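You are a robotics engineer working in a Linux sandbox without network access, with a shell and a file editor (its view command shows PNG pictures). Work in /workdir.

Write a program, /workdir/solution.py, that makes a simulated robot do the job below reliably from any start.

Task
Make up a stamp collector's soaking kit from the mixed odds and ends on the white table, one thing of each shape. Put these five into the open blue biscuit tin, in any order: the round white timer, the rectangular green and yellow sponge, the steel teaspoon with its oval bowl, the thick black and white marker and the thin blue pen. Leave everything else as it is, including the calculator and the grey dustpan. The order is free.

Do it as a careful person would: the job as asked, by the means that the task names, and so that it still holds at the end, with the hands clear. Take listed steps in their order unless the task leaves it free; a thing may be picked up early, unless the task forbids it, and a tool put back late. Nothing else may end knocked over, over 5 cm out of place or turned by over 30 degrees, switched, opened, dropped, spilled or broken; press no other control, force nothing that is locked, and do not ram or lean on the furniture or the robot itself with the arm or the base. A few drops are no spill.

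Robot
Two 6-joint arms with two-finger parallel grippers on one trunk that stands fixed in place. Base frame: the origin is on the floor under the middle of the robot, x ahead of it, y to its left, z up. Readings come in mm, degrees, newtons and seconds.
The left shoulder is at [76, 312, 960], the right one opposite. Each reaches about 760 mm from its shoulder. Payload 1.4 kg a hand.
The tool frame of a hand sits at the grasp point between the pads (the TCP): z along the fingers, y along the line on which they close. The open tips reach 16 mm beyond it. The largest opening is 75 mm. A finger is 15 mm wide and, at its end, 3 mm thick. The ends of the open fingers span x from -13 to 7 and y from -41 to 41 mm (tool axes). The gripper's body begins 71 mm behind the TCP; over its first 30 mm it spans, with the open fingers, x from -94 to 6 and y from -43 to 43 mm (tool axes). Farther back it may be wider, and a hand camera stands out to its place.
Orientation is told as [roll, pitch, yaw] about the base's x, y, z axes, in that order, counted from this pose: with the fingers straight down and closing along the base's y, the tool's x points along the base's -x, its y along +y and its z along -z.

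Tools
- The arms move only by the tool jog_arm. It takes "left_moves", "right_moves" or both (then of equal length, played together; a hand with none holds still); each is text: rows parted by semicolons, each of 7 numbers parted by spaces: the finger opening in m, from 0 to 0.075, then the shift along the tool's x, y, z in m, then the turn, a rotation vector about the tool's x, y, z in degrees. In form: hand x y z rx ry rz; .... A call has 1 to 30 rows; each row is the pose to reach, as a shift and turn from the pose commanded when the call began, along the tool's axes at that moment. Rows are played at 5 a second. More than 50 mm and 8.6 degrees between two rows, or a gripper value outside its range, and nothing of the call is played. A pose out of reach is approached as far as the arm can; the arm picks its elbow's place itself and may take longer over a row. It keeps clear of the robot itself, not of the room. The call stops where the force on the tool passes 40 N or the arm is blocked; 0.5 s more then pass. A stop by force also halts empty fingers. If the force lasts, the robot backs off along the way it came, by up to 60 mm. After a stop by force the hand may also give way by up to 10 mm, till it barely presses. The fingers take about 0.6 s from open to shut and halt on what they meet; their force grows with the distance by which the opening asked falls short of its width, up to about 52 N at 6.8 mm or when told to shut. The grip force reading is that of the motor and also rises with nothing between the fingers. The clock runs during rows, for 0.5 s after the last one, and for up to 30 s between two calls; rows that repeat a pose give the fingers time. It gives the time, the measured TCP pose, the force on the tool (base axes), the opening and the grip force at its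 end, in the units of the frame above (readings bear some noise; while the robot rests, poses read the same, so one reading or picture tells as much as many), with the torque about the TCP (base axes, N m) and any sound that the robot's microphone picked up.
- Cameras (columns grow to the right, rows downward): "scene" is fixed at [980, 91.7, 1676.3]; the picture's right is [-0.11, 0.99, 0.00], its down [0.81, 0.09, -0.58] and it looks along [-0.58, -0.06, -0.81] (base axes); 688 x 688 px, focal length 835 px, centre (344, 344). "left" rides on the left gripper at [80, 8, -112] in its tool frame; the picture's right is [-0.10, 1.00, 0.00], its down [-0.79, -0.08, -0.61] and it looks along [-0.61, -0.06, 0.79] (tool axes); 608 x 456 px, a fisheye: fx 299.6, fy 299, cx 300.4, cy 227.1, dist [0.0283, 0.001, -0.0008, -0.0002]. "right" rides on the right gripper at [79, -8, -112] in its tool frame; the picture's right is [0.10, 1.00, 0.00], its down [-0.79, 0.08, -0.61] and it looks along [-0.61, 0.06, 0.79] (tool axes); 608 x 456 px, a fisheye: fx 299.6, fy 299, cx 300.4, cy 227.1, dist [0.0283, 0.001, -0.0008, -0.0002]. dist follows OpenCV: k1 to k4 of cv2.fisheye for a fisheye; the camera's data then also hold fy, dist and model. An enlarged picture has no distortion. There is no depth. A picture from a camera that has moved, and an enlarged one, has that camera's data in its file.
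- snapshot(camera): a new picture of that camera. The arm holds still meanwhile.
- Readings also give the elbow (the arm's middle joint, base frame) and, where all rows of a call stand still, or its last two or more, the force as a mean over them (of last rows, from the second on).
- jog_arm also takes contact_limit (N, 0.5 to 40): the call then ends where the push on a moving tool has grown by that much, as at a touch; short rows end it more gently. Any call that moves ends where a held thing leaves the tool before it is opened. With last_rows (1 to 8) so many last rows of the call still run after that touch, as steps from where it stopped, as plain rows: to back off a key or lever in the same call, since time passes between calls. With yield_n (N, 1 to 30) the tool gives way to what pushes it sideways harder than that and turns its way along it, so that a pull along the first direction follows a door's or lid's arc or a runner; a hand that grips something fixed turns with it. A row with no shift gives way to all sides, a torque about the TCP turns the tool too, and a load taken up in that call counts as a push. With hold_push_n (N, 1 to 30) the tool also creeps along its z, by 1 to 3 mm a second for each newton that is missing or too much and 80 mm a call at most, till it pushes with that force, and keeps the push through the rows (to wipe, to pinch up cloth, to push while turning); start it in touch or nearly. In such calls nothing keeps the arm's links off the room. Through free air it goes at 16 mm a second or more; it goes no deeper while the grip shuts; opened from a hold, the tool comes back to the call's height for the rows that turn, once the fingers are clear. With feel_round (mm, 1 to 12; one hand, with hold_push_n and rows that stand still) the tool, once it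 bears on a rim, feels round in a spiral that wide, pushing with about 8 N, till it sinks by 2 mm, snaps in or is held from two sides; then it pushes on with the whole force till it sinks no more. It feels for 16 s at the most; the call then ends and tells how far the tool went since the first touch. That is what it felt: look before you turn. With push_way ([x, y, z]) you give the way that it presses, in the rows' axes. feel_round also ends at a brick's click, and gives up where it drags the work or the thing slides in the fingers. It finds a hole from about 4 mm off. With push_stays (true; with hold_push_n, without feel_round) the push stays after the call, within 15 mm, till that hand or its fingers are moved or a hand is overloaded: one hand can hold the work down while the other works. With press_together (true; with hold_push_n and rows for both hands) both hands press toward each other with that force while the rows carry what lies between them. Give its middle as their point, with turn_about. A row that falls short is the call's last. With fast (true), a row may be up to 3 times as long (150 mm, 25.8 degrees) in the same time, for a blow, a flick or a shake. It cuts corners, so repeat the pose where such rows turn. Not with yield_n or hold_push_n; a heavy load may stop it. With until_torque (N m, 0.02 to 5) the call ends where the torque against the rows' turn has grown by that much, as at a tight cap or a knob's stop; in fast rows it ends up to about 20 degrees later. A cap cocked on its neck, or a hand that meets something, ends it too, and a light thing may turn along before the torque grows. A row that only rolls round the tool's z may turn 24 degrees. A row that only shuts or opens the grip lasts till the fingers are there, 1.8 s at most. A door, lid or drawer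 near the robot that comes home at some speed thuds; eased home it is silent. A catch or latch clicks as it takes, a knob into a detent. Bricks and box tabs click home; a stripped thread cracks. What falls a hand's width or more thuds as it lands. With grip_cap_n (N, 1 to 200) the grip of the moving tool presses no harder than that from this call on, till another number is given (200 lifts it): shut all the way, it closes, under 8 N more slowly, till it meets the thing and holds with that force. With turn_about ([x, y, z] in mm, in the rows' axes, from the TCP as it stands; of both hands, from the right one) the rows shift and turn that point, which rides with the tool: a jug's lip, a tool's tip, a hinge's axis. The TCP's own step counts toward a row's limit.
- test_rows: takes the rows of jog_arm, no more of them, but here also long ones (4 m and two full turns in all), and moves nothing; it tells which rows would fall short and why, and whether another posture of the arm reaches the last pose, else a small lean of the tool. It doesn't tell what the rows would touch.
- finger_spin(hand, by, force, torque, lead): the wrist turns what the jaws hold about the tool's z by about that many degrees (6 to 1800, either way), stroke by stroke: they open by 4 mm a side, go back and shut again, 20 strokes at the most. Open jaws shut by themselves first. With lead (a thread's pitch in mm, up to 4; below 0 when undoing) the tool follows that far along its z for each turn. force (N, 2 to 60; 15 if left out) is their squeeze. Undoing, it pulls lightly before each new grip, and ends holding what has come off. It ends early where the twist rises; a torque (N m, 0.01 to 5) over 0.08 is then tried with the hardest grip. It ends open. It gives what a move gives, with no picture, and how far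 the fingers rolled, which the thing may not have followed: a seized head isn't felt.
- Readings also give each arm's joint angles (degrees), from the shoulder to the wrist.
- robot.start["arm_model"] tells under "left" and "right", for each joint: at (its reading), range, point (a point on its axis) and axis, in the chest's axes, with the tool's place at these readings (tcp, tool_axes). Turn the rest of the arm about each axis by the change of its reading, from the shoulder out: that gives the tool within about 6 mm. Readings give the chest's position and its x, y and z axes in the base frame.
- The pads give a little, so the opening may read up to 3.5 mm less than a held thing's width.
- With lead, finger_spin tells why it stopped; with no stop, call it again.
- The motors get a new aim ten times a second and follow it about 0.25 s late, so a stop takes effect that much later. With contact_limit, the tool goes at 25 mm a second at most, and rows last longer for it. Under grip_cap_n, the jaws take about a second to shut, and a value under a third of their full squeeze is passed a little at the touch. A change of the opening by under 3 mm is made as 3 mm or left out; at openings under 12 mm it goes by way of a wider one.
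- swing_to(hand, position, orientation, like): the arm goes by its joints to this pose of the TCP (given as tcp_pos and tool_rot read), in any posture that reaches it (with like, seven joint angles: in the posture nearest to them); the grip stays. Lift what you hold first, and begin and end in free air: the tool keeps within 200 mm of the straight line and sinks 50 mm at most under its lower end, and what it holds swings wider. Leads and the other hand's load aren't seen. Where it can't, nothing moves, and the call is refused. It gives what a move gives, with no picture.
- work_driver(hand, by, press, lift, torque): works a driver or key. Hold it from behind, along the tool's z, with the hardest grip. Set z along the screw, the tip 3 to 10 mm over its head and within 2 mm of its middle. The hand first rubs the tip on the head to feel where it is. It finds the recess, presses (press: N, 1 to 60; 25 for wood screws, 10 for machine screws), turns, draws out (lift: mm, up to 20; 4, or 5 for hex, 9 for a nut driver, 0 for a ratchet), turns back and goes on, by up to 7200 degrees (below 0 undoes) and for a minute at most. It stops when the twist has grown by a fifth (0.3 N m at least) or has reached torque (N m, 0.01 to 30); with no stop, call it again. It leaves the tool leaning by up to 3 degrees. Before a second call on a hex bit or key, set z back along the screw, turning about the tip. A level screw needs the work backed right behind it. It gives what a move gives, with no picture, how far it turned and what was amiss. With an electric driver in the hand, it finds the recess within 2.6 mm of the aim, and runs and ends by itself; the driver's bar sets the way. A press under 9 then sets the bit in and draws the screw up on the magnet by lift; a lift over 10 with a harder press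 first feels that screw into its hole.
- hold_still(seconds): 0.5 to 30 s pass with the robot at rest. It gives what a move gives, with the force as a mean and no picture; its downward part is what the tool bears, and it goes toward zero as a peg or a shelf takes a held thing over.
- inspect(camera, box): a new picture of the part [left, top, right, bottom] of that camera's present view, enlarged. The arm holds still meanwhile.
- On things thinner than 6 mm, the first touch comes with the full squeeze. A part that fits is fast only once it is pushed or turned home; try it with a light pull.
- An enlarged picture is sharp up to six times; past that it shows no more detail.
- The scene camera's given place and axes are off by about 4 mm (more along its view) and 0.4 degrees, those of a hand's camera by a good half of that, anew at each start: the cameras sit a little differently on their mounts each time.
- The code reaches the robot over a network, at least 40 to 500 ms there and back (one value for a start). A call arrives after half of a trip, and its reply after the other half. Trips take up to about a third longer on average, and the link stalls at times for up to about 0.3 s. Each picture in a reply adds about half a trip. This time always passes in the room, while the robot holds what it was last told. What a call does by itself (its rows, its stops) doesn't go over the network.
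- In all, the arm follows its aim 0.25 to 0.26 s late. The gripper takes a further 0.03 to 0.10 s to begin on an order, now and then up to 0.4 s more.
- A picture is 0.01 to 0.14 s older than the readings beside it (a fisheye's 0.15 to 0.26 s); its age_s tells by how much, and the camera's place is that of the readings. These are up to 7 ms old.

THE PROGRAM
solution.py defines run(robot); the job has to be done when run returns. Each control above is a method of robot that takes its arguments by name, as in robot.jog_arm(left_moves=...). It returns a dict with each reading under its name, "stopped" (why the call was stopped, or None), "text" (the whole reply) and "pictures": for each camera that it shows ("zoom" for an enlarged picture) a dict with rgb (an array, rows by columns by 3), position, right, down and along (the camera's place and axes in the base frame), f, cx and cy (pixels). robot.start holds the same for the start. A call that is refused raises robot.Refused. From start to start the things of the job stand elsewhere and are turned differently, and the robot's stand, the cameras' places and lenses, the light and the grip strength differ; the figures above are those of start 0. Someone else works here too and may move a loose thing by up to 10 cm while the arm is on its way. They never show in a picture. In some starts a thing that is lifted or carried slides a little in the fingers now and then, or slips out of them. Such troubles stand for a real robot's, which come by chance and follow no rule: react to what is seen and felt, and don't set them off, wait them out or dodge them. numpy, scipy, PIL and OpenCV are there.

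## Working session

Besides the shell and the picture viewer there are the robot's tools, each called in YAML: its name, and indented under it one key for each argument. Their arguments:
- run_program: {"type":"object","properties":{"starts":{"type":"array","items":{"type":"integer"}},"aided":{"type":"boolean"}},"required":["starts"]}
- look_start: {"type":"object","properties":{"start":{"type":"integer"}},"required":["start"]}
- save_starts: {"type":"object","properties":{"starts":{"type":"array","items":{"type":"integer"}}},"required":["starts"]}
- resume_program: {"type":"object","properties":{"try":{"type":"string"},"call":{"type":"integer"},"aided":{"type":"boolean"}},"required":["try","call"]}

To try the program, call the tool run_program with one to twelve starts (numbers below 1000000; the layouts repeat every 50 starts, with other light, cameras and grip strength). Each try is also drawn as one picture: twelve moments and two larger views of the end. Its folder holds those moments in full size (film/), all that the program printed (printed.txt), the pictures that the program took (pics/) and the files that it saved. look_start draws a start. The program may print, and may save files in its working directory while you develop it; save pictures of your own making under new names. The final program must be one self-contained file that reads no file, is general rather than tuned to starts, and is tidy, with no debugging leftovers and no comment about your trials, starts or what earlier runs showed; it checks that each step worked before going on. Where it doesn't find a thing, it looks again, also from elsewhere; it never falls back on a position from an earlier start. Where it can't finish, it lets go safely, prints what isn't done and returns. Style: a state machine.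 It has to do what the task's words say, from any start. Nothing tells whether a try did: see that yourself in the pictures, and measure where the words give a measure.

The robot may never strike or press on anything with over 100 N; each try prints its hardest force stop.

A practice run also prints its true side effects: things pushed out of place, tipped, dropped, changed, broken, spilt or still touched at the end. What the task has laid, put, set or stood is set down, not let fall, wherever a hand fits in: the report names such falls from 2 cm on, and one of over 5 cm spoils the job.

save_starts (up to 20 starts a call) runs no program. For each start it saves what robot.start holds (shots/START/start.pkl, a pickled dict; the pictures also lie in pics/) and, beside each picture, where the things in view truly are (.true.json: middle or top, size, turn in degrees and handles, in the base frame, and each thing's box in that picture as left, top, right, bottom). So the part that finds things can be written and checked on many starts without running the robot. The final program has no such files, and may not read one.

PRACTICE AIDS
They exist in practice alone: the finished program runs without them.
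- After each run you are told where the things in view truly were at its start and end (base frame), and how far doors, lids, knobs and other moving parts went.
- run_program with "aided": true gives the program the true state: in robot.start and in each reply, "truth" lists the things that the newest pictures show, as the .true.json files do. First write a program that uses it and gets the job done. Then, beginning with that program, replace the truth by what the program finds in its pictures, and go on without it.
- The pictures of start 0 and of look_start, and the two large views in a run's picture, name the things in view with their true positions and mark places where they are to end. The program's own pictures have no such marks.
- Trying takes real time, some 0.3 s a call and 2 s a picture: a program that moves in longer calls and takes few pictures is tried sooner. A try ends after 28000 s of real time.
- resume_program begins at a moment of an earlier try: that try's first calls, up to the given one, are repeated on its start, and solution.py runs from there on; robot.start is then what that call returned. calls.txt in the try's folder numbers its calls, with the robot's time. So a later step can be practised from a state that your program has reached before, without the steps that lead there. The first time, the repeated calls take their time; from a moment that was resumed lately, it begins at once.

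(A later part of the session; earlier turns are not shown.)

```bash
cd /workdir && cat src/a_geom.py src/b_shapes.py src/c_vision.py
```

```text
"""Puts the timer, sponge, teaspoon, marker and pen into the biscuit tin.

Lengths are in mm and angles in degrees, unless a name says otherwise. A pose is a 4 x 4 matrix.
"""
from collections import Counter, namedtuple
from copy import copy
from dataclasses import dataclass, replace
from enum import Enum, auto

import cv2
import numpy as np
from scipy.spatial.transform import Rotation

TABLE = 750.0
UP = np.array([0.0, 0.0, 1.0])
FINGERS_DOWN = np.diag([-1.0, 1.0, -1.0])
WORK_AREA = np.array([[230.0, -570.0], [820.0, 440.0]])


# ---------------------------------------------------------------- geometry

def unit(v):
    return v / np.maximum(np.linalg.norm(v, axis=-1, keepdims=True), 1e-9)


def pose(rotation, position):
    """One pose, or a stack of them."""
    out = np.zeros(np.broadcast_shapes(np.shape(rotation)[:-2], np.shape(position)[:-1]) + (4, 4))
    out[..., :3, :3], out[..., :3, 3], out[..., 3, 3] = rotation, position, 1.0
    return out


def turn(axes, angles):
    return Rotation.from_euler(axes, angles, degrees=True).as_matrix()


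def flat_pose(x, y, z, yaw):
    return pose(turn("z", yaw), np.stack(np.broadcast_arrays(x, y, z), -1))


def inverse(p):
    back = np.swapaxes(p[..., :3, :3], -1, -2)
    return pose(back, -(back @ p[..., :3, 3:])[..., 0])


def yaw_of(p):
    return np.degrees(np.arctan2(p[..., 1, 0], p[..., 0, 0]))


def apply(p, points):
    return points @ np.swapaxes(p[..., :3, :3], -1, -2) + p[..., None, :3, 3]


def shifted(p, shift):
    return pose(p[..., :3, :3], p[..., :3, 3] + shift)


def nudged(p, twist):
    """The pose turned about its own origin (twist[:3]) and shifted (twist[3:]), in base axes."""
    rotation = Rotation.from_rotvec(twist[..., :3], degrees=True).as_matrix()
    return pose(rotation @ p[..., :3, :3], p[..., :3, 3] + twist[..., 3:])


def twist_between(a, b):
    return np.r_[Rotation.from_matrix(b[:3, :3] @ a[:3, :3].T).as_rotvec(degrees=True), b[:3, 3] - a[:3, 3]]


def separation(a, b):
    """How far two poses lie apart in plan view, and by what angle they differ."""
    twist = twist_between(a, b)
    return np.linalg.norm(twist[3:5]), np.linalg.norm(twist[:3])


def grid(*axes):
    return np.stack(np.meshgrid(*axes, indexing="ij"), -1).reshape(-1, len(axes)).astype(float)


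def wire(corners, spacing):
    """Points along a chain of corners."""
    run = np.r_[0, np.cumsum(np.linalg.norm(np.diff(corners, axis=0), axis=1))]
    along = np.linspace(0, run[-1], int(run[-1] / spacing) + 2)
    return np.stack([np.interp(along, run, column) for column in np.transpose(corners)], 1)


def wrapped(angle, period=360.0):
    return (angle + period / 2) % period - period / 2


def ramp(value, low, high):
    return np.clip((value - low) / (high - low), 0.0, 1.0)


# ---------------------------------------------------------------- what the things look like

Part = namedtuple("Part", "points cue weight")


def lathe(*rings, stretch=1.0, at=0.0):
    """Rings (radius, height) about z."""
    a = np.linspace(0, 2 * np.pi, 60, endpoint=False)
    return np.vstack([np.c_[at + stretch * r * np.cos(a), r * np.sin(a), np.full_like(a, z)] for r, z in rings])


def rod(height, *rings):
    """Rings (place along x, radius) about a level axis."""
    a = np.linspace(0, 2 * np.pi, 20, endpoint=False)
    return np.vstack([np.c_[np.full_like(a, x), r * np.cos(a), height + r * np.sin(a)] for x, r in rings])


def slab(length, width, corner, bottom, top):
    rings = lathe((corner, bottom), (corner, top))
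    return rings + np.sign(rings + 1e-9) * [length / 2 - corner, width / 2 - corner, 0]


def mirrored(*corners):
    return np.array([(x, side * y, z) for x, y, z in corners for side in (-1.0, 1.0)])


@dataclass(frozen=True, eq=False)
class Shape:
    """Convex coloured parts about the middle of the footprint, x along the length."""
    name: str
    parts: tuple
    size: tuple
    period: float  # the turn about z after which it looks the same; 0 for round things
    sure: float    # the least match that counts as having seen it

    def points(self, at):
        return apply(at, np.vstack([part.points for part in self.parts]))

    def moved(self, by):
        return replace(self, parts=tuple(part._replace(points=apply(by, part.points)) for part in self.parts))

    def tipped(self, axis, angle, period, weights, sure):
        """The same thing lying another way up."""
        tip = pose(turn(axis, angle), np.zeros(3))
        low, high = self.points(tip).min(0), self.points(tip).max(0)
        parts = self.moved(shifted(tip, -np.r_[(low[:2] + high[:2]) / 2, low[2]])).parts
        parts = tuple(part._replace(weight=weight) for part, weight in zip(parts, weights))
        return Shape(self.name, parts, tuple(np.round(high - low).astype(int)), period, sure)


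TIN = Shape("biscuit tin", (
    Part(lathe((96.9, 83.7)), "mouth", 1.0),
    Part(lathe((97.4, 0.8), (97, 82.7)), "blue", 1.0)), (196, 196, 85), 0, 0.45)
TIMER = Shape("timer", (
    Part(lathe((31, 35.2), (31, 46), (30.6, 52), (28.5, 56), (20, 61)), "light", 1.0),
    Part(lathe((30.7, 0), (30.7, 33)), "grey", 0.25)), (62, 62, 61), 0, 0.7)
SPONGE = Shape("sponge", (
    Part(slab(93.5, 63, 7, 24.6, 30.5), "green", 1.0),
    Part(slab(93.5, 63.5, 7, 1, 24), "yellow", 0.3)), (92, 62, 31), 180, 0.5)
MARKER = Shape("marker", (
    Part(rod(8.5, (19, 8.8), (64, 8.8), (67.3, 7.5)), "dark", 1.0),
    Part(rod(8.5, (-59, 8), (19, 8)), "light", 0.7),
    Part(rod(8.5, (-67.2, 7.6), (-59, 8.2)), "dark", 0.5)), (135, 18, 18), 360, 0.6)
PEN = Shape("pen", (
    Part(rod(5, (-61.8, 3.5), (-58, 4.8), (19.4, 4.8)), "blue", 1.0),
    Part(rod(5, (19.4, 4.5), (52.7, 4.5)), "dark", 0.7)), (142, 10, 10), 360, 0.55)
SPOON = Shape("teaspoon", (
    Part(lathe((14.1, 10.5), (7, 2), stretch=1.62, at=46), "steel", 1.0),
    Part(mirrored((-70, 1.5, 2), (-67, 3.9, 2), (-58, 4.3, 3.3), (21, 1.6, 11.5)), "steel", 1.0)), (140, 29, 14), 360, 0.58)
PAN = Shape("dustpan", (
    Part(mirrored((-152.6, 121.5, 1), (10, 120, 45), (61.3, 122, 45), (60.3, 122, 0)), "tray", 1.0),
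    Part(mirrored((64, 10.7, 36), (64, 10.7, 50), (182, 10.7, 44), (182, 10.7, 57)), "tray", 0.3)), (380, 245, 64), 360, 0.42)
FUNNEL = Shape("jar with funnel", (
    Part(lathe((43, 141), (38, 112)), "teal", 1.0),), (124, 124, 145), 0, 0.35)

SPONGE_ON_EDGE = SPONGE.tipped("x", 90, 360, (0.5, 1.0), 0.55)
SPONGE_UPSIDE_DOWN = SPONGE.tipped("x", 180, 180, (0.3, 1.0), 0.55)
TIMER_ON_SIDE = TIMER.tipped("y", 90, 360, (1.0, 0.6), 0.8)
OTHER_FORMS = {SPONGE: (SPONGE_ON_EDGE, SPONGE_UPSIDE_DOWN), TIMER: (TIMER_ON_SIDE,)}


# ---------------------------------------------------------------- seeing

SHADED_CUES = ("light", "grey", "mouth", "finger")  # parts that may be lighter or darker than what is behind them


def disc(radius):
    """A round mask for growing and shrinking regions."""
    span = np.arange(-int(radius), int(radius) + 1)
    return (np.hypot(span[:, None], span) <= int(radius) + 0.5).astype(np.uint8)


class View:
    """A picture, the pose of its camera, and maps of how well each pixel suits each colour cue."""

    def __init__(self, picture, white=None):
        self.picture = picture
        u, _, vt = np.linalg.svd(np.c_[picture["right"], picture["down"], picture["along"]])
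        self.camera = pose(u @ vt, picture["position"])
        rgb = cv2.GaussianBlur(picture["rgb"].astype(np.float32), (0, 0), 0.7)
        level = rgb.sum(2)
        self.open = cv2.erode((cv2.blur(level, (5, 5)) > 24).astype(np.float32), np.ones((5, 5)))
        self.white = np.median(rgb[level > np.percentile(level, 65)], axis=0) if white is None else white
        self.rgb = rgb / self.white
        self.cues = self.colour_cues()

    @property
    def eye(self):
        return self.camera[:3, 3]

    def seen_from(self, camera):
        """The same picture for another camera pose, with a mask of its own."""
        other = copy(self)
        other.camera, other.open = camera, self.open.copy()
        return other

    def colour_cues(self):
        """For each cue, the maps that tell the inside of a part from what lies around it."""
        red, green, blue = cv2.split(np.log((self.rgb + 0.06) / 1.06))
        light = (red + green + blue) / 3
        plain = ramp(np.maximum(abs(blue - green), abs(red - green)), 0.4, 0.2)
        pixel = self.pixel_size(np.r_[self.eye[:2], TABLE])
        contrast = cv2.morphologyEx(light, cv2.MORPH_GRADIENT, disc(1))
        busy = cv2.morphologyEx(ramp(contrast, 0.11, 0.24), cv2.MORPH_CLOSE, disc(np.clip(3.5 / pixel, 1, 15)))
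        steel = cv2.erode(busy, disc(1))
        blueness = ramp(np.minimum(blue - green, (blue - red) / 2), 0.1, 0.36)
        tray = 2 * ramp(light, -0.1, -0.7)
        inside = {
            "blue": blueness,
            "green": ramp(green - np.maximum(red, blue), 0.05, 0.3),
            "yellow": ramp(np.minimum(red, green) - blue, 0.15, 0.55),
            "teal": ramp(np.minimum(green, blue) - red, 0.15, 0.45) * ramp(blue - green, 0.35, 0.22),
            "dark": ramp(light, -0.75, -1.25) * plain,
            "tray": tray * plain * ramp(light, -2.4, -2.0),
            "steel": steel,
            "light": ramp(light, -0.6, -0.3) * plain,
            "grey": ramp(light, -0.25, -0.5) * plain,
            "mouth": 1 - blueness,
            "finger": ramp(light, -0.7, -1.2),
            "table": ramp(light, -0.42, -0.3) * plain * (1 - busy),
        }
        outside = {**inside, **dict.fromkeys(SHADED_CUES, red), "dark": light, "tray": tray,
                   "steel": np.maximum(steel, 1 - ramp(light, -0.85, -0.65) * plain)}
        return {cue: (inside[cue], outside[cue]) for cue in inside}

    def pixel_size(self, point):
        return np.linalg.norm(point - self.eye) / self.picture["f"]

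    def project(self, points):
        p = self.picture
        q = (points - self.eye) @ self.camera[:3, :3]
        if p.get("model") == "fisheye":
            radius = np.hypot(q[..., 0], q[..., 1]) + 1e-9
            angle = np.minimum(np.arctan2(radius, q[..., 2]), 1.6)
            scale = angle * (1 + sum(k * angle ** (2 * i + 2) for i, k in enumerate(p["dist"]))) / radius
        else:
            scale = 1 / np.maximum(q[..., 2], 1e-3)
        return np.stack([p["cx"] - 0.5 + p["f"] * scale * q[..., 0],
                         p["cy"] - 0.5 + p.get("fy", p["f"]) * scale * q[..., 1]], -1).astype(np.float32)

    def box_around(self, points):
        """A square of the picture that shows points with a margin."""
        pixels, size = self.project(points), np.array(self.open.shape[::-1])
        side = np.clip(1.5 * np.ptp(pixels, axis=0).max(), size.max() / 5, size.min())
        corner = np.clip((pixels.min(0) + pixels.max(0) - side) / 2, 0, size - side)
        return [int(value) for value in (*corner, *(corner + side))]

    def cover(self, points, margin):
        """The pixels that a convex body takes up."""
        hull = cv2.convexHull(np.clip(self.project(points), -5000, 5000).astype(np.int32))
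        mask = cv2.fillConvexPoly(np.zeros_like(self.open), hull, 1.0)
        return cv2.polylines(mask, [hull], True, 1.0, 2 * margin)

    def shows(self, points, at):
        """The share of a thing's points that nothing masks."""
        return self.read(self.open, self.project(apply(at, points))[None]).mean()

    def block(self, points, margin=3):
        self.open *= 1 - self.cover(points, margin)

    @staticmethod
    def read(image, pixels):
        return cv2.remap(image, pixels, None, cv2.INTER_LINEAR)


Outline = namedtuple("Outline", "part points normals")


class Sighting(namedtuple("Sighting", "pose rows gaps match shown")):
    """A fitted pose, its linearised edge gaps, how well its outline matches and how much of that is in view."""

    @property
    def merit(self):
        return self.match * min(self.shown, 0.7)

    def beats(self, level):
        """Whether the match passes a level, which rises when little of the outline is in view."""
        return self.shown > 0.22 and self.match > level + max(0.5 - self.shown, 0.0)


def edge_strength(cue, own, other, inner, outer):
    """How much the step from the inner to the outer samples of a cue's two maps looks like a part's border."""
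    if cue in SHADED_CUES:
        step = abs(other[inner] - other[outer])
        return own[inner] * step / (step + 0.08)
    if cue == "dark":
        return own[inner] * ramp(other[outer] - other[inner], 0.05, 0.4)
    return np.clip(own[inner] - other[outer], 0, 1)


def outlines(shape, at, eye, spacing):
    """Points on the visible border of each part, with outward normals square to the line of sight."""
    clouds = [apply(at, part.points) for part in shape.parts]
    ahead = unit(np.vstack(clouds).mean(0) - eye)
    across = unit(np.cross(ahead, [0.31, 0.83, 0.47]))
    axes = np.c_[across, np.cross(ahead, across), ahead]
    depth = np.linalg.norm(clouds[0].mean(0) - eye)

    def flatten(points):
        q = (points - eye) @ axes
        return (depth * q[:, :2] / np.maximum(q[:, 2:], 1.0)).astype(np.float32)

    order = np.argsort([np.linalg.norm(cloud.mean(0) - eye) for cloud in clouds])
    found, nearer = [], []
    for i in order:
        flat = flatten(clouds[i])
        loop = cv2.convexHull(flat, returnPoints=False).ravel()
        corners = clouds[i][np.r_[loop, loop[0]]]
        run = np.r_[0, np.cumsum(np.linalg.norm(np.diff(flat[np.r_[loop, loop[0]]], axis=0), axis=1))]
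        count = int(np.clip(run[-1] / spacing, 8, 300 / spacing))
        along = (np.arange(count) + 0.5) * run[-1] / count
        points = np.stack([np.interp(along, run, corners[:, k]) for k in range(3)], 1)
        side = np.searchsorted(run, along) - 1
        normals = unit(np.cross(corners[side + 1] - corners[side], points - eye))
        normals *= np.sign(np.sum(normals * (points - clouds[i].mean(0))))
        keep = np.ones(count, bool)
        for hull in nearer:
            keep &= [cv2.pointPolygonTest(hull, tuple(p), True) < 0 for p in flatten(points - 1.5 * normals).tolist()]
        nearer.append(flat[loop])
        if keep.sum() >= 3:
            part = shape.parts[i]._replace(weight=shape.parts[i].weight * min(2 * keep.mean(), 1.0))
            found.append(Outline(part, points[keep], normals[keep]))
    return found


def candidates(view, shape, area, base, yaws):
    """The level poses on a surface at height base whose outline suits the picture, the best first."""
    cell = max(2.0, shape.size[1] / 45)
    pad = int(1.3 * shape.size[0] / 2 / cell + shape.size[2] / cell) + 6
    height = base + shape.parts[0].points[:, 2].mean()
    tiles = np.ceil((area[1] - area[0]) / np.clip(4000 * cell / shape.size[2], 130, 400)).astype(int)
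    extent = (area[1] - area[0]) / tiles
    nx, ny = np.ceil(extent / cell).astype(int)
    found = []
    for corner in area[0] + grid(range(tiles[0]), range(tiles[1])) * extent:
        middle = corner + extent / 2
        spots = corner + cell * grid(range(-pad, nx + pad), range(-pad, ny + pad))
        pixels = view.project(np.c_[spots, np.full(len(spots), height)]).reshape(nx + 2 * pad, ny + 2 * pad, 2)
        seen = view.read(view.open, pixels) > 0.99
        if not seen.any():
            continue
        maps = {part.cue: [np.where(seen, view.read(image, pixels), np.nan) for image in view.cues[part.cue]]
                for part in shape.parts}

        def windows(points):
            spot = view.eye[:2] + (points[:, :2] - view.eye[:2]) * (view.eye[2] - height) / (view.eye[2] - points[:, 2:])
            cells = np.clip(np.round((spot - middle) / cell).astype(int) + pad, 0, 2 * pad)
            return [np.s_[i:i + nx, j:j + ny] for i, j in cells]

        best, best_yaw = np.zeros((nx, ny), np.float32), np.zeros((nx, ny))
        for yaw in yaws:
            score, weights = np.zeros((nx, ny), np.float32), 0.0
            for part, points, normals in outlines(shape, flat_pose(*middle, base, yaw), view.eye, 9.0):
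                inset = min(2.5 * cell, 0.35 * np.ptp(part.points[:, 1]))
                total = np.zeros((nx, ny), np.float32)
                for i, o in zip(windows(points - inset * normals), windows(points + 2.2 * cell * normals)):
                    total += np.fmax(edge_strength(part.cue, *maps[part.cue], i, o), 0)
                score += part.weight * np.sqrt(total / len(points))
                weights += part.weight
            score /= weights
            best_yaw[score > best] = yaw
            best = np.maximum(best, score)
        peaks = np.argwhere((best == cv2.dilate(best, np.ones((11, 11)))) & (best > 0.35))
        found += [(best[i, j], flat_pose(*(corner + cell * np.array([i, j])), base, best_yaw[i, j])) for i, j in peaks]
    return [at for _, at in sorted(found, key=lambda item: -item[0])]


def edges(view, outline, reach):
    """For each outline point: how far outward the border lies, how clear it is, and whether it is in view."""
    part, points, normals = outline
    step = max(0.5 * view.pixel_size(points.mean(0)), 0.35)
    half = int(np.ceil(reach / step)) + 5
    offsets = step * np.arange(-half, half + 1)
    pixels = view.project(points[:, None] + offsets[:, None] * normals[:, None])
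    own, other, rgb, seen = (view.read(image, pixels) for image in (*view.cues[part.cue], view.rgb, view.open))
    strength = edge_strength(part.cue, own, other, np.s_[:, :-6], np.s_[:, 6:])
    strength *= np.minimum(seen[:, :-6], seen[:, 6:]) > 0.99
    slope = np.linalg.norm(rgb[:, 4:-2] - rgb[:, 2:-4], axis=2)
    offsets = offsets[3:-3]
    peak = np.argmax(strength * np.exp(-0.3 * (offsets / reach) ** 2), 1)
    slope *= abs(offsets - offsets[peak, None]) < 4.5 * step
    crest = np.maximum(slope - 0.7 * slope.max(1, keepdims=True), 0) + 1e-12
    return (crest @ offsets / crest.sum(1), strength[np.arange(len(points)), peak],
            seen[:, half - 3:half + 4].min(1) > 0.99)


def fit(view, shape, guess, spread):
    """Moves a pose until the shape's outline lies on the picture's edges; spread is the prior of its twist."""
    at = guess
    pixel = view.pixel_size(guess[:3, 3])
    noise = max(0.6 * pixel, 0.5)
    for reach in (16.0, 12.0)[:int(shape.size[1] // 90)] + (9.0, 7.0, 5.0, 4.0, 3.0, 2.5, 2.5):
        rows, gaps, match, weights, shown = [], [], 0.0, 1e-9, []
        for outline in outlines(shape, at, view.eye, 3.0):
            part, points, normals = outline
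            gap, strength, seen = edges(view, outline, max(min(reach, 0.6 * np.ptp(part.points[:, 1])), 1.5 * pixel))
            trust = ramp(strength, 0.2, 0.55) * seen
            root = np.sqrt(part.weight * trust / (1 + (gap / max(reach / 2.5, noise)) ** 2))
            rows.append(root[:, None] * np.c_[np.radians(np.cross(points - at[:3, 3], normals)), normals])
            gaps.append(root * gap)
            match += part.weight * np.sqrt(np.sum(trust * ramp(abs(gap), 2 * noise + 1, noise + 0.5)) * seen.mean() / len(gap))
            weights += part.weight * seen.mean()
            shown += list(seen)
        if not rows:
            return Sighting(at, np.zeros((0, 6)), np.zeros(0), 0.0, 0.0)
        rows, gaps = np.vstack(rows) / (2.5 * noise), np.concatenate(gaps) / (2.5 * noise)
        prior = np.diag(1 / np.square(spread))
        move = np.linalg.solve(rows.T @ rows + prior, rows.T @ gaps + prior @ twist_between(at, guess))
        at = nudged(at, move)
    return Sighting(at, rows, gaps - rows @ move, (match / weights) ** 2, float(np.mean(shown)))
```

```bash
cd /workdir && cat src/d_body.py src/e_world.py
```

```text
# ---------------------------------------------------------------- the hand's form, in tool axes

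# Cuts through a finger from its tip to its root: z, the x of its slanted edge, its thickness.
FINGER = np.array([(15.6, -5.3, 2.9), (4, -16.2, 4.9), (-12, -26.8, 7.9), (-25, -35.2, 13.5),
                   (-35, -41.3, 17.6), (-45, -62, 21.9), (-55, -96, 25), (-68, -96, 25)])
FINGER_BACK = 6.1
FULL_OPENING = 75.0
PAD = np.array([0.0, 0.0, 8.0])
WRIST = np.array([[-44.0, 0.0, -166.5]])
MOTOR = grid((-72, -16), (-30, 30), (-190, -84))


def finger_edge(gap, side, slanted, outer):
    """One of the four long edges of a finger, from its tip to its root."""
    z, edge, thickness = FINGER.T
    return np.c_[np.where(slanted, edge, FINGER_BACK), side * (gap / 2 + outer * thickness), z]


def finger_edges(gap, side):
    return np.array([finger_edge(gap, side, slanted, outer) for slanted in (0, 1) for outer in (0, 1)])


def fingertips(gap):
    return np.vstack([finger_edges(gap, side)[:, 0] for side in (-1, 1)])


def hand_bodies(gap):
    """The convex parts of a hand that its own camera sees."""
    pieces = [finger_edges(gap, side)[:, i:i + 2].reshape(-1, 3) for side in (-1, 1) for i in range(len(FINGER) - 1)]
    cuts = np.linspace(-1, 1, 6) * max(gap / 2 + 25, 45)
    return pieces + [grid((-96, 7), cuts[i:i + 2], (-84, -63)) for i in range(5)] + [MOTOR]


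def hand_points(gap):
    """Points on the edges by which a hand could touch something."""
    fingers = [wire(edge, 6.0) for side in (-1, 1) for edge in finger_edges(gap, side)]
    rims = [wire(np.array([(-94, -43, z), (7, -43, z), (7, 43, z), (-94, 43, z), (-94, -43, z)]), 9.0) for z in (-62, -84)]
    stalk = grid(range(-16, 75, 9), (-14, 14), (-113,))
    camera = grid((70, 80, 90, 101), (-23, 0, 23), (-135, -120, -104))
    return np.vstack(fingers + rims + [stalk, camera, MOTOR, lathe((70, 0))[::4] + WRIST])


def finger_offset(view, gap):
    """How far the fingers lie from where a view in tool axes expects them."""
    points, normals = [], []
    for side in (-1, 1):
        corners = np.vstack([finger_edge(gap, side, 0, 1)[6::-1], finger_edge(gap, side, 0, 0)[:1],
                             finger_edge(gap, side, 1, 0)[:5]])
        steps = np.repeat(np.diff(corners, axis=0), 4, axis=0)
        points.append(np.repeat(corners[:-1], 4, axis=0) + steps * (np.arange(len(steps))[:, None] % 4 + 0.5) / 4)
        normals.append(side * unit(np.cross(points[-1] - view.eye, steps)))
    points, normals, offset = np.vstack(points), np.vstack(normals), np.zeros(3)
    for reach in (7.0, 6.0, 4.0, 3.0, 2.0, 1.5):
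        gaps, strength, seen = edges(view, Outline(Part(None, "finger", 1.0), points + offset, normals), reach)
        weights = ramp(strength, 0.3, 0.6) * seen / (1 + (3 * gaps / reach) ** 2)
        offset += np.linalg.solve(normals.T * weights @ normals + 0.06 * np.eye(3), normals.T * weights @ gaps - 0.06 * offset)
    return offset


# ---------------------------------------------------------------- the arms' reach

SHOULDERS = {"left": np.array([60.0, 300.0, 960.0]), "right": np.array([60.0, -300.0, 960.0])}
SHOULDER_OFFSET, UPPER_ARM, FOREARM, WRIST_LINK = 20.0, 264.0, 252.0, 73.7


def bearing(side, point):
    return np.degrees(np.arctan2(point[..., 1] - SHOULDERS[side][1], point[..., 0] - SHOULDERS[side][0]))


def posture(side, tool):
    """The wrist's bearing, distance and height from the shoulder, then the hand's tilt, side lean and roll."""
    wrist = apply(tool, WRIST)[..., 0, :]
    azimuth, offset = bearing(side, wrist), wrist - SHOULDERS[side]
    angles = Rotation.from_matrix(turn("z", -azimuth) @ tool[..., :3, :3] @ FINGERS_DOWN).as_euler("YXZ", degrees=True)
    place = np.stack([azimuth, np.hypot(offset[..., 0], offset[..., 1]), offset[..., 2]], -1)
    return np.concatenate([place, angles * [-1, 1, 1]], -1)


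def tool_in(side, postures):
    azimuth, distance, height = np.moveaxis(postures[..., :3], -1, 0)
    around = turn("z", azimuth)
    rotation = around @ turn("YXZ", postures[..., 3:] * [-1, 1, 1]) @ FINGERS_DOWN
    wrist = SHOULDERS[side] + distance[..., None] * around[..., 0] + height[..., None] * UP
    return pose(rotation, wrist - rotation @ WRIST[0])


def slack(side, tool):
    """Roughly how many mm a pose lies inside the arm's reach and joint ranges."""
    _, distance, height, tilt, lean, roll = np.moveaxis(posture(side, tool), -1, 0)
    out = distance - SHOULDER_OFFSET - WRIST_LINK * np.sin(np.radians(tilt))
    up = height + WRIST_LINK * np.cos(np.radians(tilt))
    span = np.hypot(out, up)
    bend = np.arccos(np.clip((FOREARM ** 2 + span ** 2 - UPPER_ARM ** 2) / (2 * FOREARM * span), -1, 1))
    wrist_angle = 76 + np.degrees(np.arctan2(up, out) - bend) - tilt
    return np.min([UPPER_ARM + FOREARM - 4 - span, out - 150,
                   3 * (87 - wrist_angle), 3 * (80 - abs(lean)), 3 * (116 - abs(roll))], axis=0)
# ---------------------------------------------------------------- keeping track of the table

KIT = (SPOON, PEN, SPONGE, MARKER, TIMER)
LANDMARKS = (TIN, SPONGE, TIMER, MARKER, PEN, PAN, SPOON)  # the surest first
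SHAPES = (FUNNEL, *LANDMARKS)
MOUTH = TIN.parts[0].points
TIN_RADIUS, TIN_FLOOR, PAN_FLOOR = 95.0, 4.0, 3.5
MAP_CELL = 4.0

# Standard deviations of twists (three angles, three shifts).
ERROR_AT_START = {"left": (3.5, 3.5, 3, 5, 5, 5), "right": (3.5, 3.5, 3, 5, 5, 5), "scene": (0.4, 0.4, 0.4, 5, 5, 7)}
ERROR_PER_ROW = np.array([0.3, 0.3, 0.25, 1.2, 1.2, 1.2])
SIGHTING_NOISE = np.array([0.4, 0.4, 0.4, 0.6, 0.6, 0.8])
NEWLY_FOUND = np.array([1.0, 1.0, 30, 40, 40, 1.2])
SEARCH_SPREAD = np.array([1.5, 1.5, 20, 20, 20, 1.5])
JUST_LAID = np.array([3.0, 3.0, 8, 8, 8, 2.5])
ON_A_HEAP = np.array([5.0, 5.0, 20, 20, 20, 6.0])
CERTAIN = 0.8  # a match that needs no closer look

# A picture with the told pose of what carries its camera, the camera's pose on that, and the camera's way to take one.
Shot = namedtuple("Shot", "camera view told mount take")


def square(at, reach):
    """The corners of an area around a pose."""
    return at[:2, 3] + [[-reach], [reach]]


def spin_range(shape, middle=0.0, reach=180.0):
    """The turns about z at which a shape is looked for."""
    if not shape.period:
        return [middle]
    reach = min(reach, shape.period / 2)
    return middle + np.arange(-np.floor(reach / 6), np.floor(reach / 6) + 1) * 6


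class World:
    """A Kalman filter over the things' poses and the errors of the arms' readings and of the scene camera.

    An arm's error is a twist of its hand, in axes that turn with the arm.
    """

    def __init__(self):
        self.at = {}
        self.form = {thing: thing for thing in SHAPES}  # the way up that each thing lies
        self.touched = set()                            # the things that may have tipped over or fallen
        self.error = {camera: np.zeros(6) for camera in ERROR_AT_START}
        self.slot = {key: slice(6 * i, 6 * i + 6) for i, key in enumerate((*SHAPES, *self.error))}
        self.covariance = np.zeros((6 * len(self.slot),) * 2)
        for camera, spread in ERROR_AT_START.items():
            self.loosen(camera, spread)
        self.map_size = np.ceil((WORK_AREA[1] - WORK_AREA[0]) / MAP_CELL).astype(int)
        self.bare = np.zeros(self.map_size, bool)

    def loosen(self, key, spread):
        self.covariance[self.slot[key], self.slot[key]] += np.diag(np.square(spread))

    def put(self, thing, at, spread):
        self.at[thing] = at
        self.covariance[self.slot[thing], :] = self.covariance[:, self.slot[thing]] = 0.0
        self.loosen(thing, spread)

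    def in_tin(self, point):
        return TIN in self.at and np.linalg.norm(point[:2] - self.at[TIN][:2, 3]) < TIN_RADIUS

    def packed(self, thing):
        return thing in KIT and thing in self.at and self.in_tin(self.at[thing][:3, 3])

    def contents(self):
        return [thing for thing in KIT if self.packed(thing)]

    def floor(self, point):
        """The height of what a thing of the kit would lie on at a point."""
        if self.in_tin(point):
            return TABLE + TIN_FLOOR
        if PAN in self.at:
            x, y, _ = apply(inverse(self.at[PAN]), point[None])[0]
            if -153 < x < 62 and abs(y) < 122:
                return TABLE + PAN_FLOOR * ramp(x, -153, -125)
        return TABLE

    # -- readings and true poses

    @staticmethod
    def error_axes(camera, told):
        if camera == "scene":
            return np.eye(6)
        return np.kron(np.eye(2), turn("z", bearing(camera, apply(told, WRIST)[..., 0, :])))

    def corrected(self, camera, told):
        """The true pose of a hand or of the scene camera."""
        return nudged(told, self.error_axes(camera, told) @ self.error[camera])

    def as_read(self, side, tool):
        """The reading at which a hand truly has a pose."""
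        told = tool
        for _ in range(2):
            told = nudged(tool, -self.error_axes(side, told) @ self.error[side])
        return told

    def slack(self, side, tool):
        return slack(side, self.as_read(side, tool))

    # -- the filter

    def sensitivity(self, shot, thing):
        """How the state moves the pose at which a thing appears in a shot."""
        carried = np.eye(6)
        carried[3:, :3] = np.radians(np.cross(np.eye(3), self.at[thing][:3, 3] - shot.told[:3, 3]).T)
        rows = np.zeros((6, len(self.covariance)))
        rows[:, self.slot[thing]] = np.eye(6)
        rows[:, self.slot[shot.camera]] = -carried @ self.error_axes(shot.camera, shot.told)
        return rows

    def absorb(self, shot, thing, sighting, gate=np.inf):
        """Updates the state by a sighting, unless it is too unlikely."""
        q, rows = np.linalg.qr(sighting.rows)
        surprise = q.T @ sighting.gaps - rows @ twist_between(sighting.pose, self.at[thing])
        model = rows @ self.sensitivity(shot, thing)
        expected = model @ self.covariance @ model.T + rows * SIGHTING_NOISE ** 2 @ rows.T + np.eye(len(rows))
        if surprise @ np.linalg.solve(expected, surprise) > gate:
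            return False
        gain = np.linalg.solve(expected, model @ self.covariance).T
        step = gain @ surprise
        self.covariance -= gain @ expected @ gain.T
        for key in self.at:
            self.at[key] = nudged(self.at[key], step[self.slot[key]])
        for key in self.error:
            self.error[key] += step[self.slot[key]]
        return True

    def relocate(self, shot, thing, form, sighting):
        """Starts afresh with a thing that is new or has been moved; what is in the tin goes with the tin."""
        position = sighting.pose[:3, 3]
        if thing is TIN and TIN in self.at:
            shift = (position - self.at[TIN][:3, 3]) * [1, 1, 0]
            for content in self.contents():
                self.put(content, shifted(self.at[content], shift), JUST_LAID)
        if thing in KIT and self.in_tin(position):
            self.put(thing, sighting.pose, ON_A_HEAP)
        else:
            height = self.floor(position) if thing in KIT else TABLE
            self.put(thing, flat_pose(*position[:2], height, yaw_of(sighting.pose)), NEWLY_FOUND)
        self.form[thing] = form
        self.absorb(shot, thing, sighting)

    # -- finding things in a shot

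    def view_of(self, shot):
        return shot.view.seen_from(self.corrected(shot.camera, shot.told) @ shot.mount)

    def guesses(self, shot, view, thing):
        """Likely apparent poses of a known thing, each with the spread that is left about it."""
        at, form, model = self.at[thing], self.form[thing], self.sensitivity(shot, thing)
        doubt = model @ self.covariance @ model.T + np.diag(SIGHTING_NOISE ** 2)
        ray = at[:3, 3] - view.eye
        level = np.c_[np.zeros((3, 2)), [0, 0, 1], np.eye(3, 2) * [[1], [1], [0]], np.r_[-ray[:2] / ray[2], 0]]
        level = level if form.period else level[:2]
        expected = level @ doubt @ level.T
        gain = np.linalg.solve(expected + 2 * np.eye(len(level)), level @ doubt).T
        spread = 2 * np.sqrt(np.diag(doubt))
        yield at, spread
        reach = 3 * np.sqrt(np.diag(expected)[:2, None].T) + 8
        for found in candidates(view, form, at[:2, 3] + [[-1], [1]] * reach, at[2, 3],
                                spin_range(form, yaw_of(at), 1.5 * spread[2]))[:2]:
            offset = np.r_[found[:2, 3] - at[:2, 3], wrapped(yaw_of(found) - yaw_of(at))]
            yield nudged(at, gain @ offset[:len(level)]), spread

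    def track(self, shot, thing, may_have_moved):
        """Looks for a thing near where it should be, and tells whether it is there."""
        view, at, form = self.view_of(shot), self.at[thing], self.form[thing]
        distance = np.linalg.norm(at[:3, 3] - view.eye)
        if self.packed(thing):
            view.open *= view.cover(apply(self.at[TIN], MOUTH), 1)
        for other in {TIN, TIMER, SPONGE} & set(self.at) - {thing}:
            nested = TIN in (thing, other) and (self.packed(thing) or self.packed(other))
            if not nested and np.linalg.norm(self.at[other][:3, 3] - view.eye) < distance:
                view.block(self.form[other].points(self.at[other]), 2)
        border = np.vstack([outline.points for outline in outlines(form, at, view.eye, 6.0)])
        if view.read(view.open, view.project(border)[None]).mean() < 0.25 or view.pixel_size(at[:3, 3]) > 2.2:
            return False
        best = max((fit(view, form, *guess) for guess in self.guesses(shot, view, thing)), key=lambda s: s.merit)
        if best.beats(0.8 * form.sure) and self.absorb(shot, thing, best, gate=35.0):
            return True
        if not best.beats(max(form.sure, 0.65)):
            return False
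        self.loosen(shot.camera, ERROR_AT_START[shot.camera])  # it may be the camera that has moved
        if may_have_moved:
            self.relocate(shot, thing, form, best)
        return may_have_moved

    def hunches(self, shot, thing, forms, area, inside, margin):
        """The likeliest forms and sightings of a thing all over an area, inside the tin or outside it."""
        view = self.view_of(shot)
        if inside:
            view.open *= view.cover(apply(self.at[TIN], MOUTH), 1)
        for other, at in self.at.items():
            nested = (other is TIN and inside) or (thing is TIN and self.packed(other))
            see_into = other is PAN and thing is not SPOON  # the pan's bright edges look like a spoon's handle
            if other is not thing and not nested and not see_into:
                for part in self.form[other].parts:
                    view.block(apply(at, part.points), 1)
        found, spread = [], ON_A_HEAP if inside else SEARCH_SPREAD
        for form in forms:
            for at in candidates(view, form, area, TABLE + inside * TIN_FLOOR, spin_range(form))[:6]:
                if thing in KIT:
                    at = shifted(at, (self.floor(at[:3, 3]) - at[2, 3]) * UP)
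                sighting = fit(view, form, fit(view, form, at, spread).pose, spread)
                where = sighting.pose[:3, 3]
                in_place = thing not in KIT or self.in_tin(where) == inside
                clear = view.pixel_size(where) < 2.0 and view.shows(form.parts[0].points, sighting.pose) > 0.3
                if in_place and clear and sighting.beats(form.sure + margin):
                    found.append((form, sighting))
        return sorted(found, key=lambda item: 0.7 * item[0].sure - item[1].merit)

    def search(self, shot, thing, area, inside):
        """Looks for a thing inside or outside the tin, enlarging what is doubtful. Tells whether it was found."""
        unlikely = self.packed(thing) and not inside if thing in KIT else thing in self.at
        margin = 0.15 * unlikely
        forms = (thing, *OTHER_FORMS.get(thing, ())) if thing in self.touched else (thing,)
        for form, sighting in self.hunches(shot, thing, forms, area, inside, margin - 0.17)[:3]:
            source = shot
            if thing in KIT and sighting.match < CERTAIN + margin:
                source = shot.take(self.view_of(shot).box_around(form.points(sighting.pose)), shot.view.white)
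                closer = self.hunches(source, thing, (form,), square(sighting.pose, 25), inside, margin)
                sighting = closer[0][1] if closer else None
            if sighting and sighting.beats(form.sure + margin):
                self.relocate(source, thing, form, sighting)
                return True
        return False

    def observe(self, shot, on_table=(), in_tin=()):
        """Updates the known things by a shot and searches it for the named ones. Gives those that it shows."""
        named = (*on_table, *in_tin)
        seen = {thing for thing in LANDMARKS if thing in self.at and self.track(shot, thing, thing in named)}
        for thing in SHAPES:
            searches = []
            if thing in on_table and (thing not in seen or self.packed(thing)):
                if thing in self.at and not self.packed(thing):
                    searches.append((square(self.at[thing], 110), False))
                searches.append((WORK_AREA, False))
            if thing in in_tin and thing not in seen and TIN in self.at:
                searches.append((square(self.at[TIN], TIN_RADIUS), True))
            if any(self.search(shot, thing, area, inside) for area, inside in searches):
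                seen.add(thing)
        if len(seen) >= 2 and TIN in self.at:
            self.note_bare_table(self.view_of(shot))
        return seen

    def take_away(self, thing):
        """Forgets where a thing lay. The gap that it made in the bare table closes."""
        cells = np.round((self.form[thing].points(self.at.pop(thing))[:, :2] - WORK_AREA[0]) / MAP_CELL)
        bare = self.bare.astype(np.uint8)
        footprint = cv2.fillConvexPoly(np.zeros_like(bare), cv2.convexHull(cells[:, ::-1].astype(np.int32)), 1)
        self.bare |= (cv2.dilate(footprint, disc(5)) & cv2.morphologyEx(bare, cv2.MORPH_CLOSE, disc(8))) > 0

    def note_bare_table(self, view):
        spots = WORK_AREA[0] + MAP_CELL * grid(*map(range, self.map_size))
        points = np.c_[spots, np.full(len(spots), TABLE)].reshape(*self.map_size, 3)
        near = np.linalg.norm(points - view.eye, axis=2) < min(2.0 * view.picture["f"], 2.5 * (view.eye[2] - TABLE))
        light = near & (view.read(view.cues["table"][0] * view.open, view.project(points)) > 0.7)
        _, patches = cv2.connectedComponents(cv2.erode(light.astype(np.uint8), np.ones((3, 3))))
        beside_tin = np.linalg.norm(points[..., :2] - self.at[TIN][:2, 3], axis=2) < TIN_RADIUS + 50
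        table = np.isin(patches, patches[beside_tin & (patches > 0)])
        self.bare |= cv2.dilate(table.astype(np.uint8), np.ones((3, 3))) > 0


def take_picture(robot, camera, box=None):
    if box:
        return robot.inspect(camera=camera, box=box)["pictures"]["zoom"]
    return robot.snapshot(camera=camera)["pictures"][camera]


class SceneCamera:
    def __init__(self, robot, world):
        self.robot, self.world = robot, world

    def shot(self, box=None, white=None, picture=None):
        view = View(picture or take_picture(self.robot, "scene", box), white)
        return Shot("scene", view, view.camera, np.eye(4), self.shot)

    def look(self, on_table=(), in_tin=(), picture=None):
        return self.world.observe(self.shot(picture=picture), on_table, in_tin)
```

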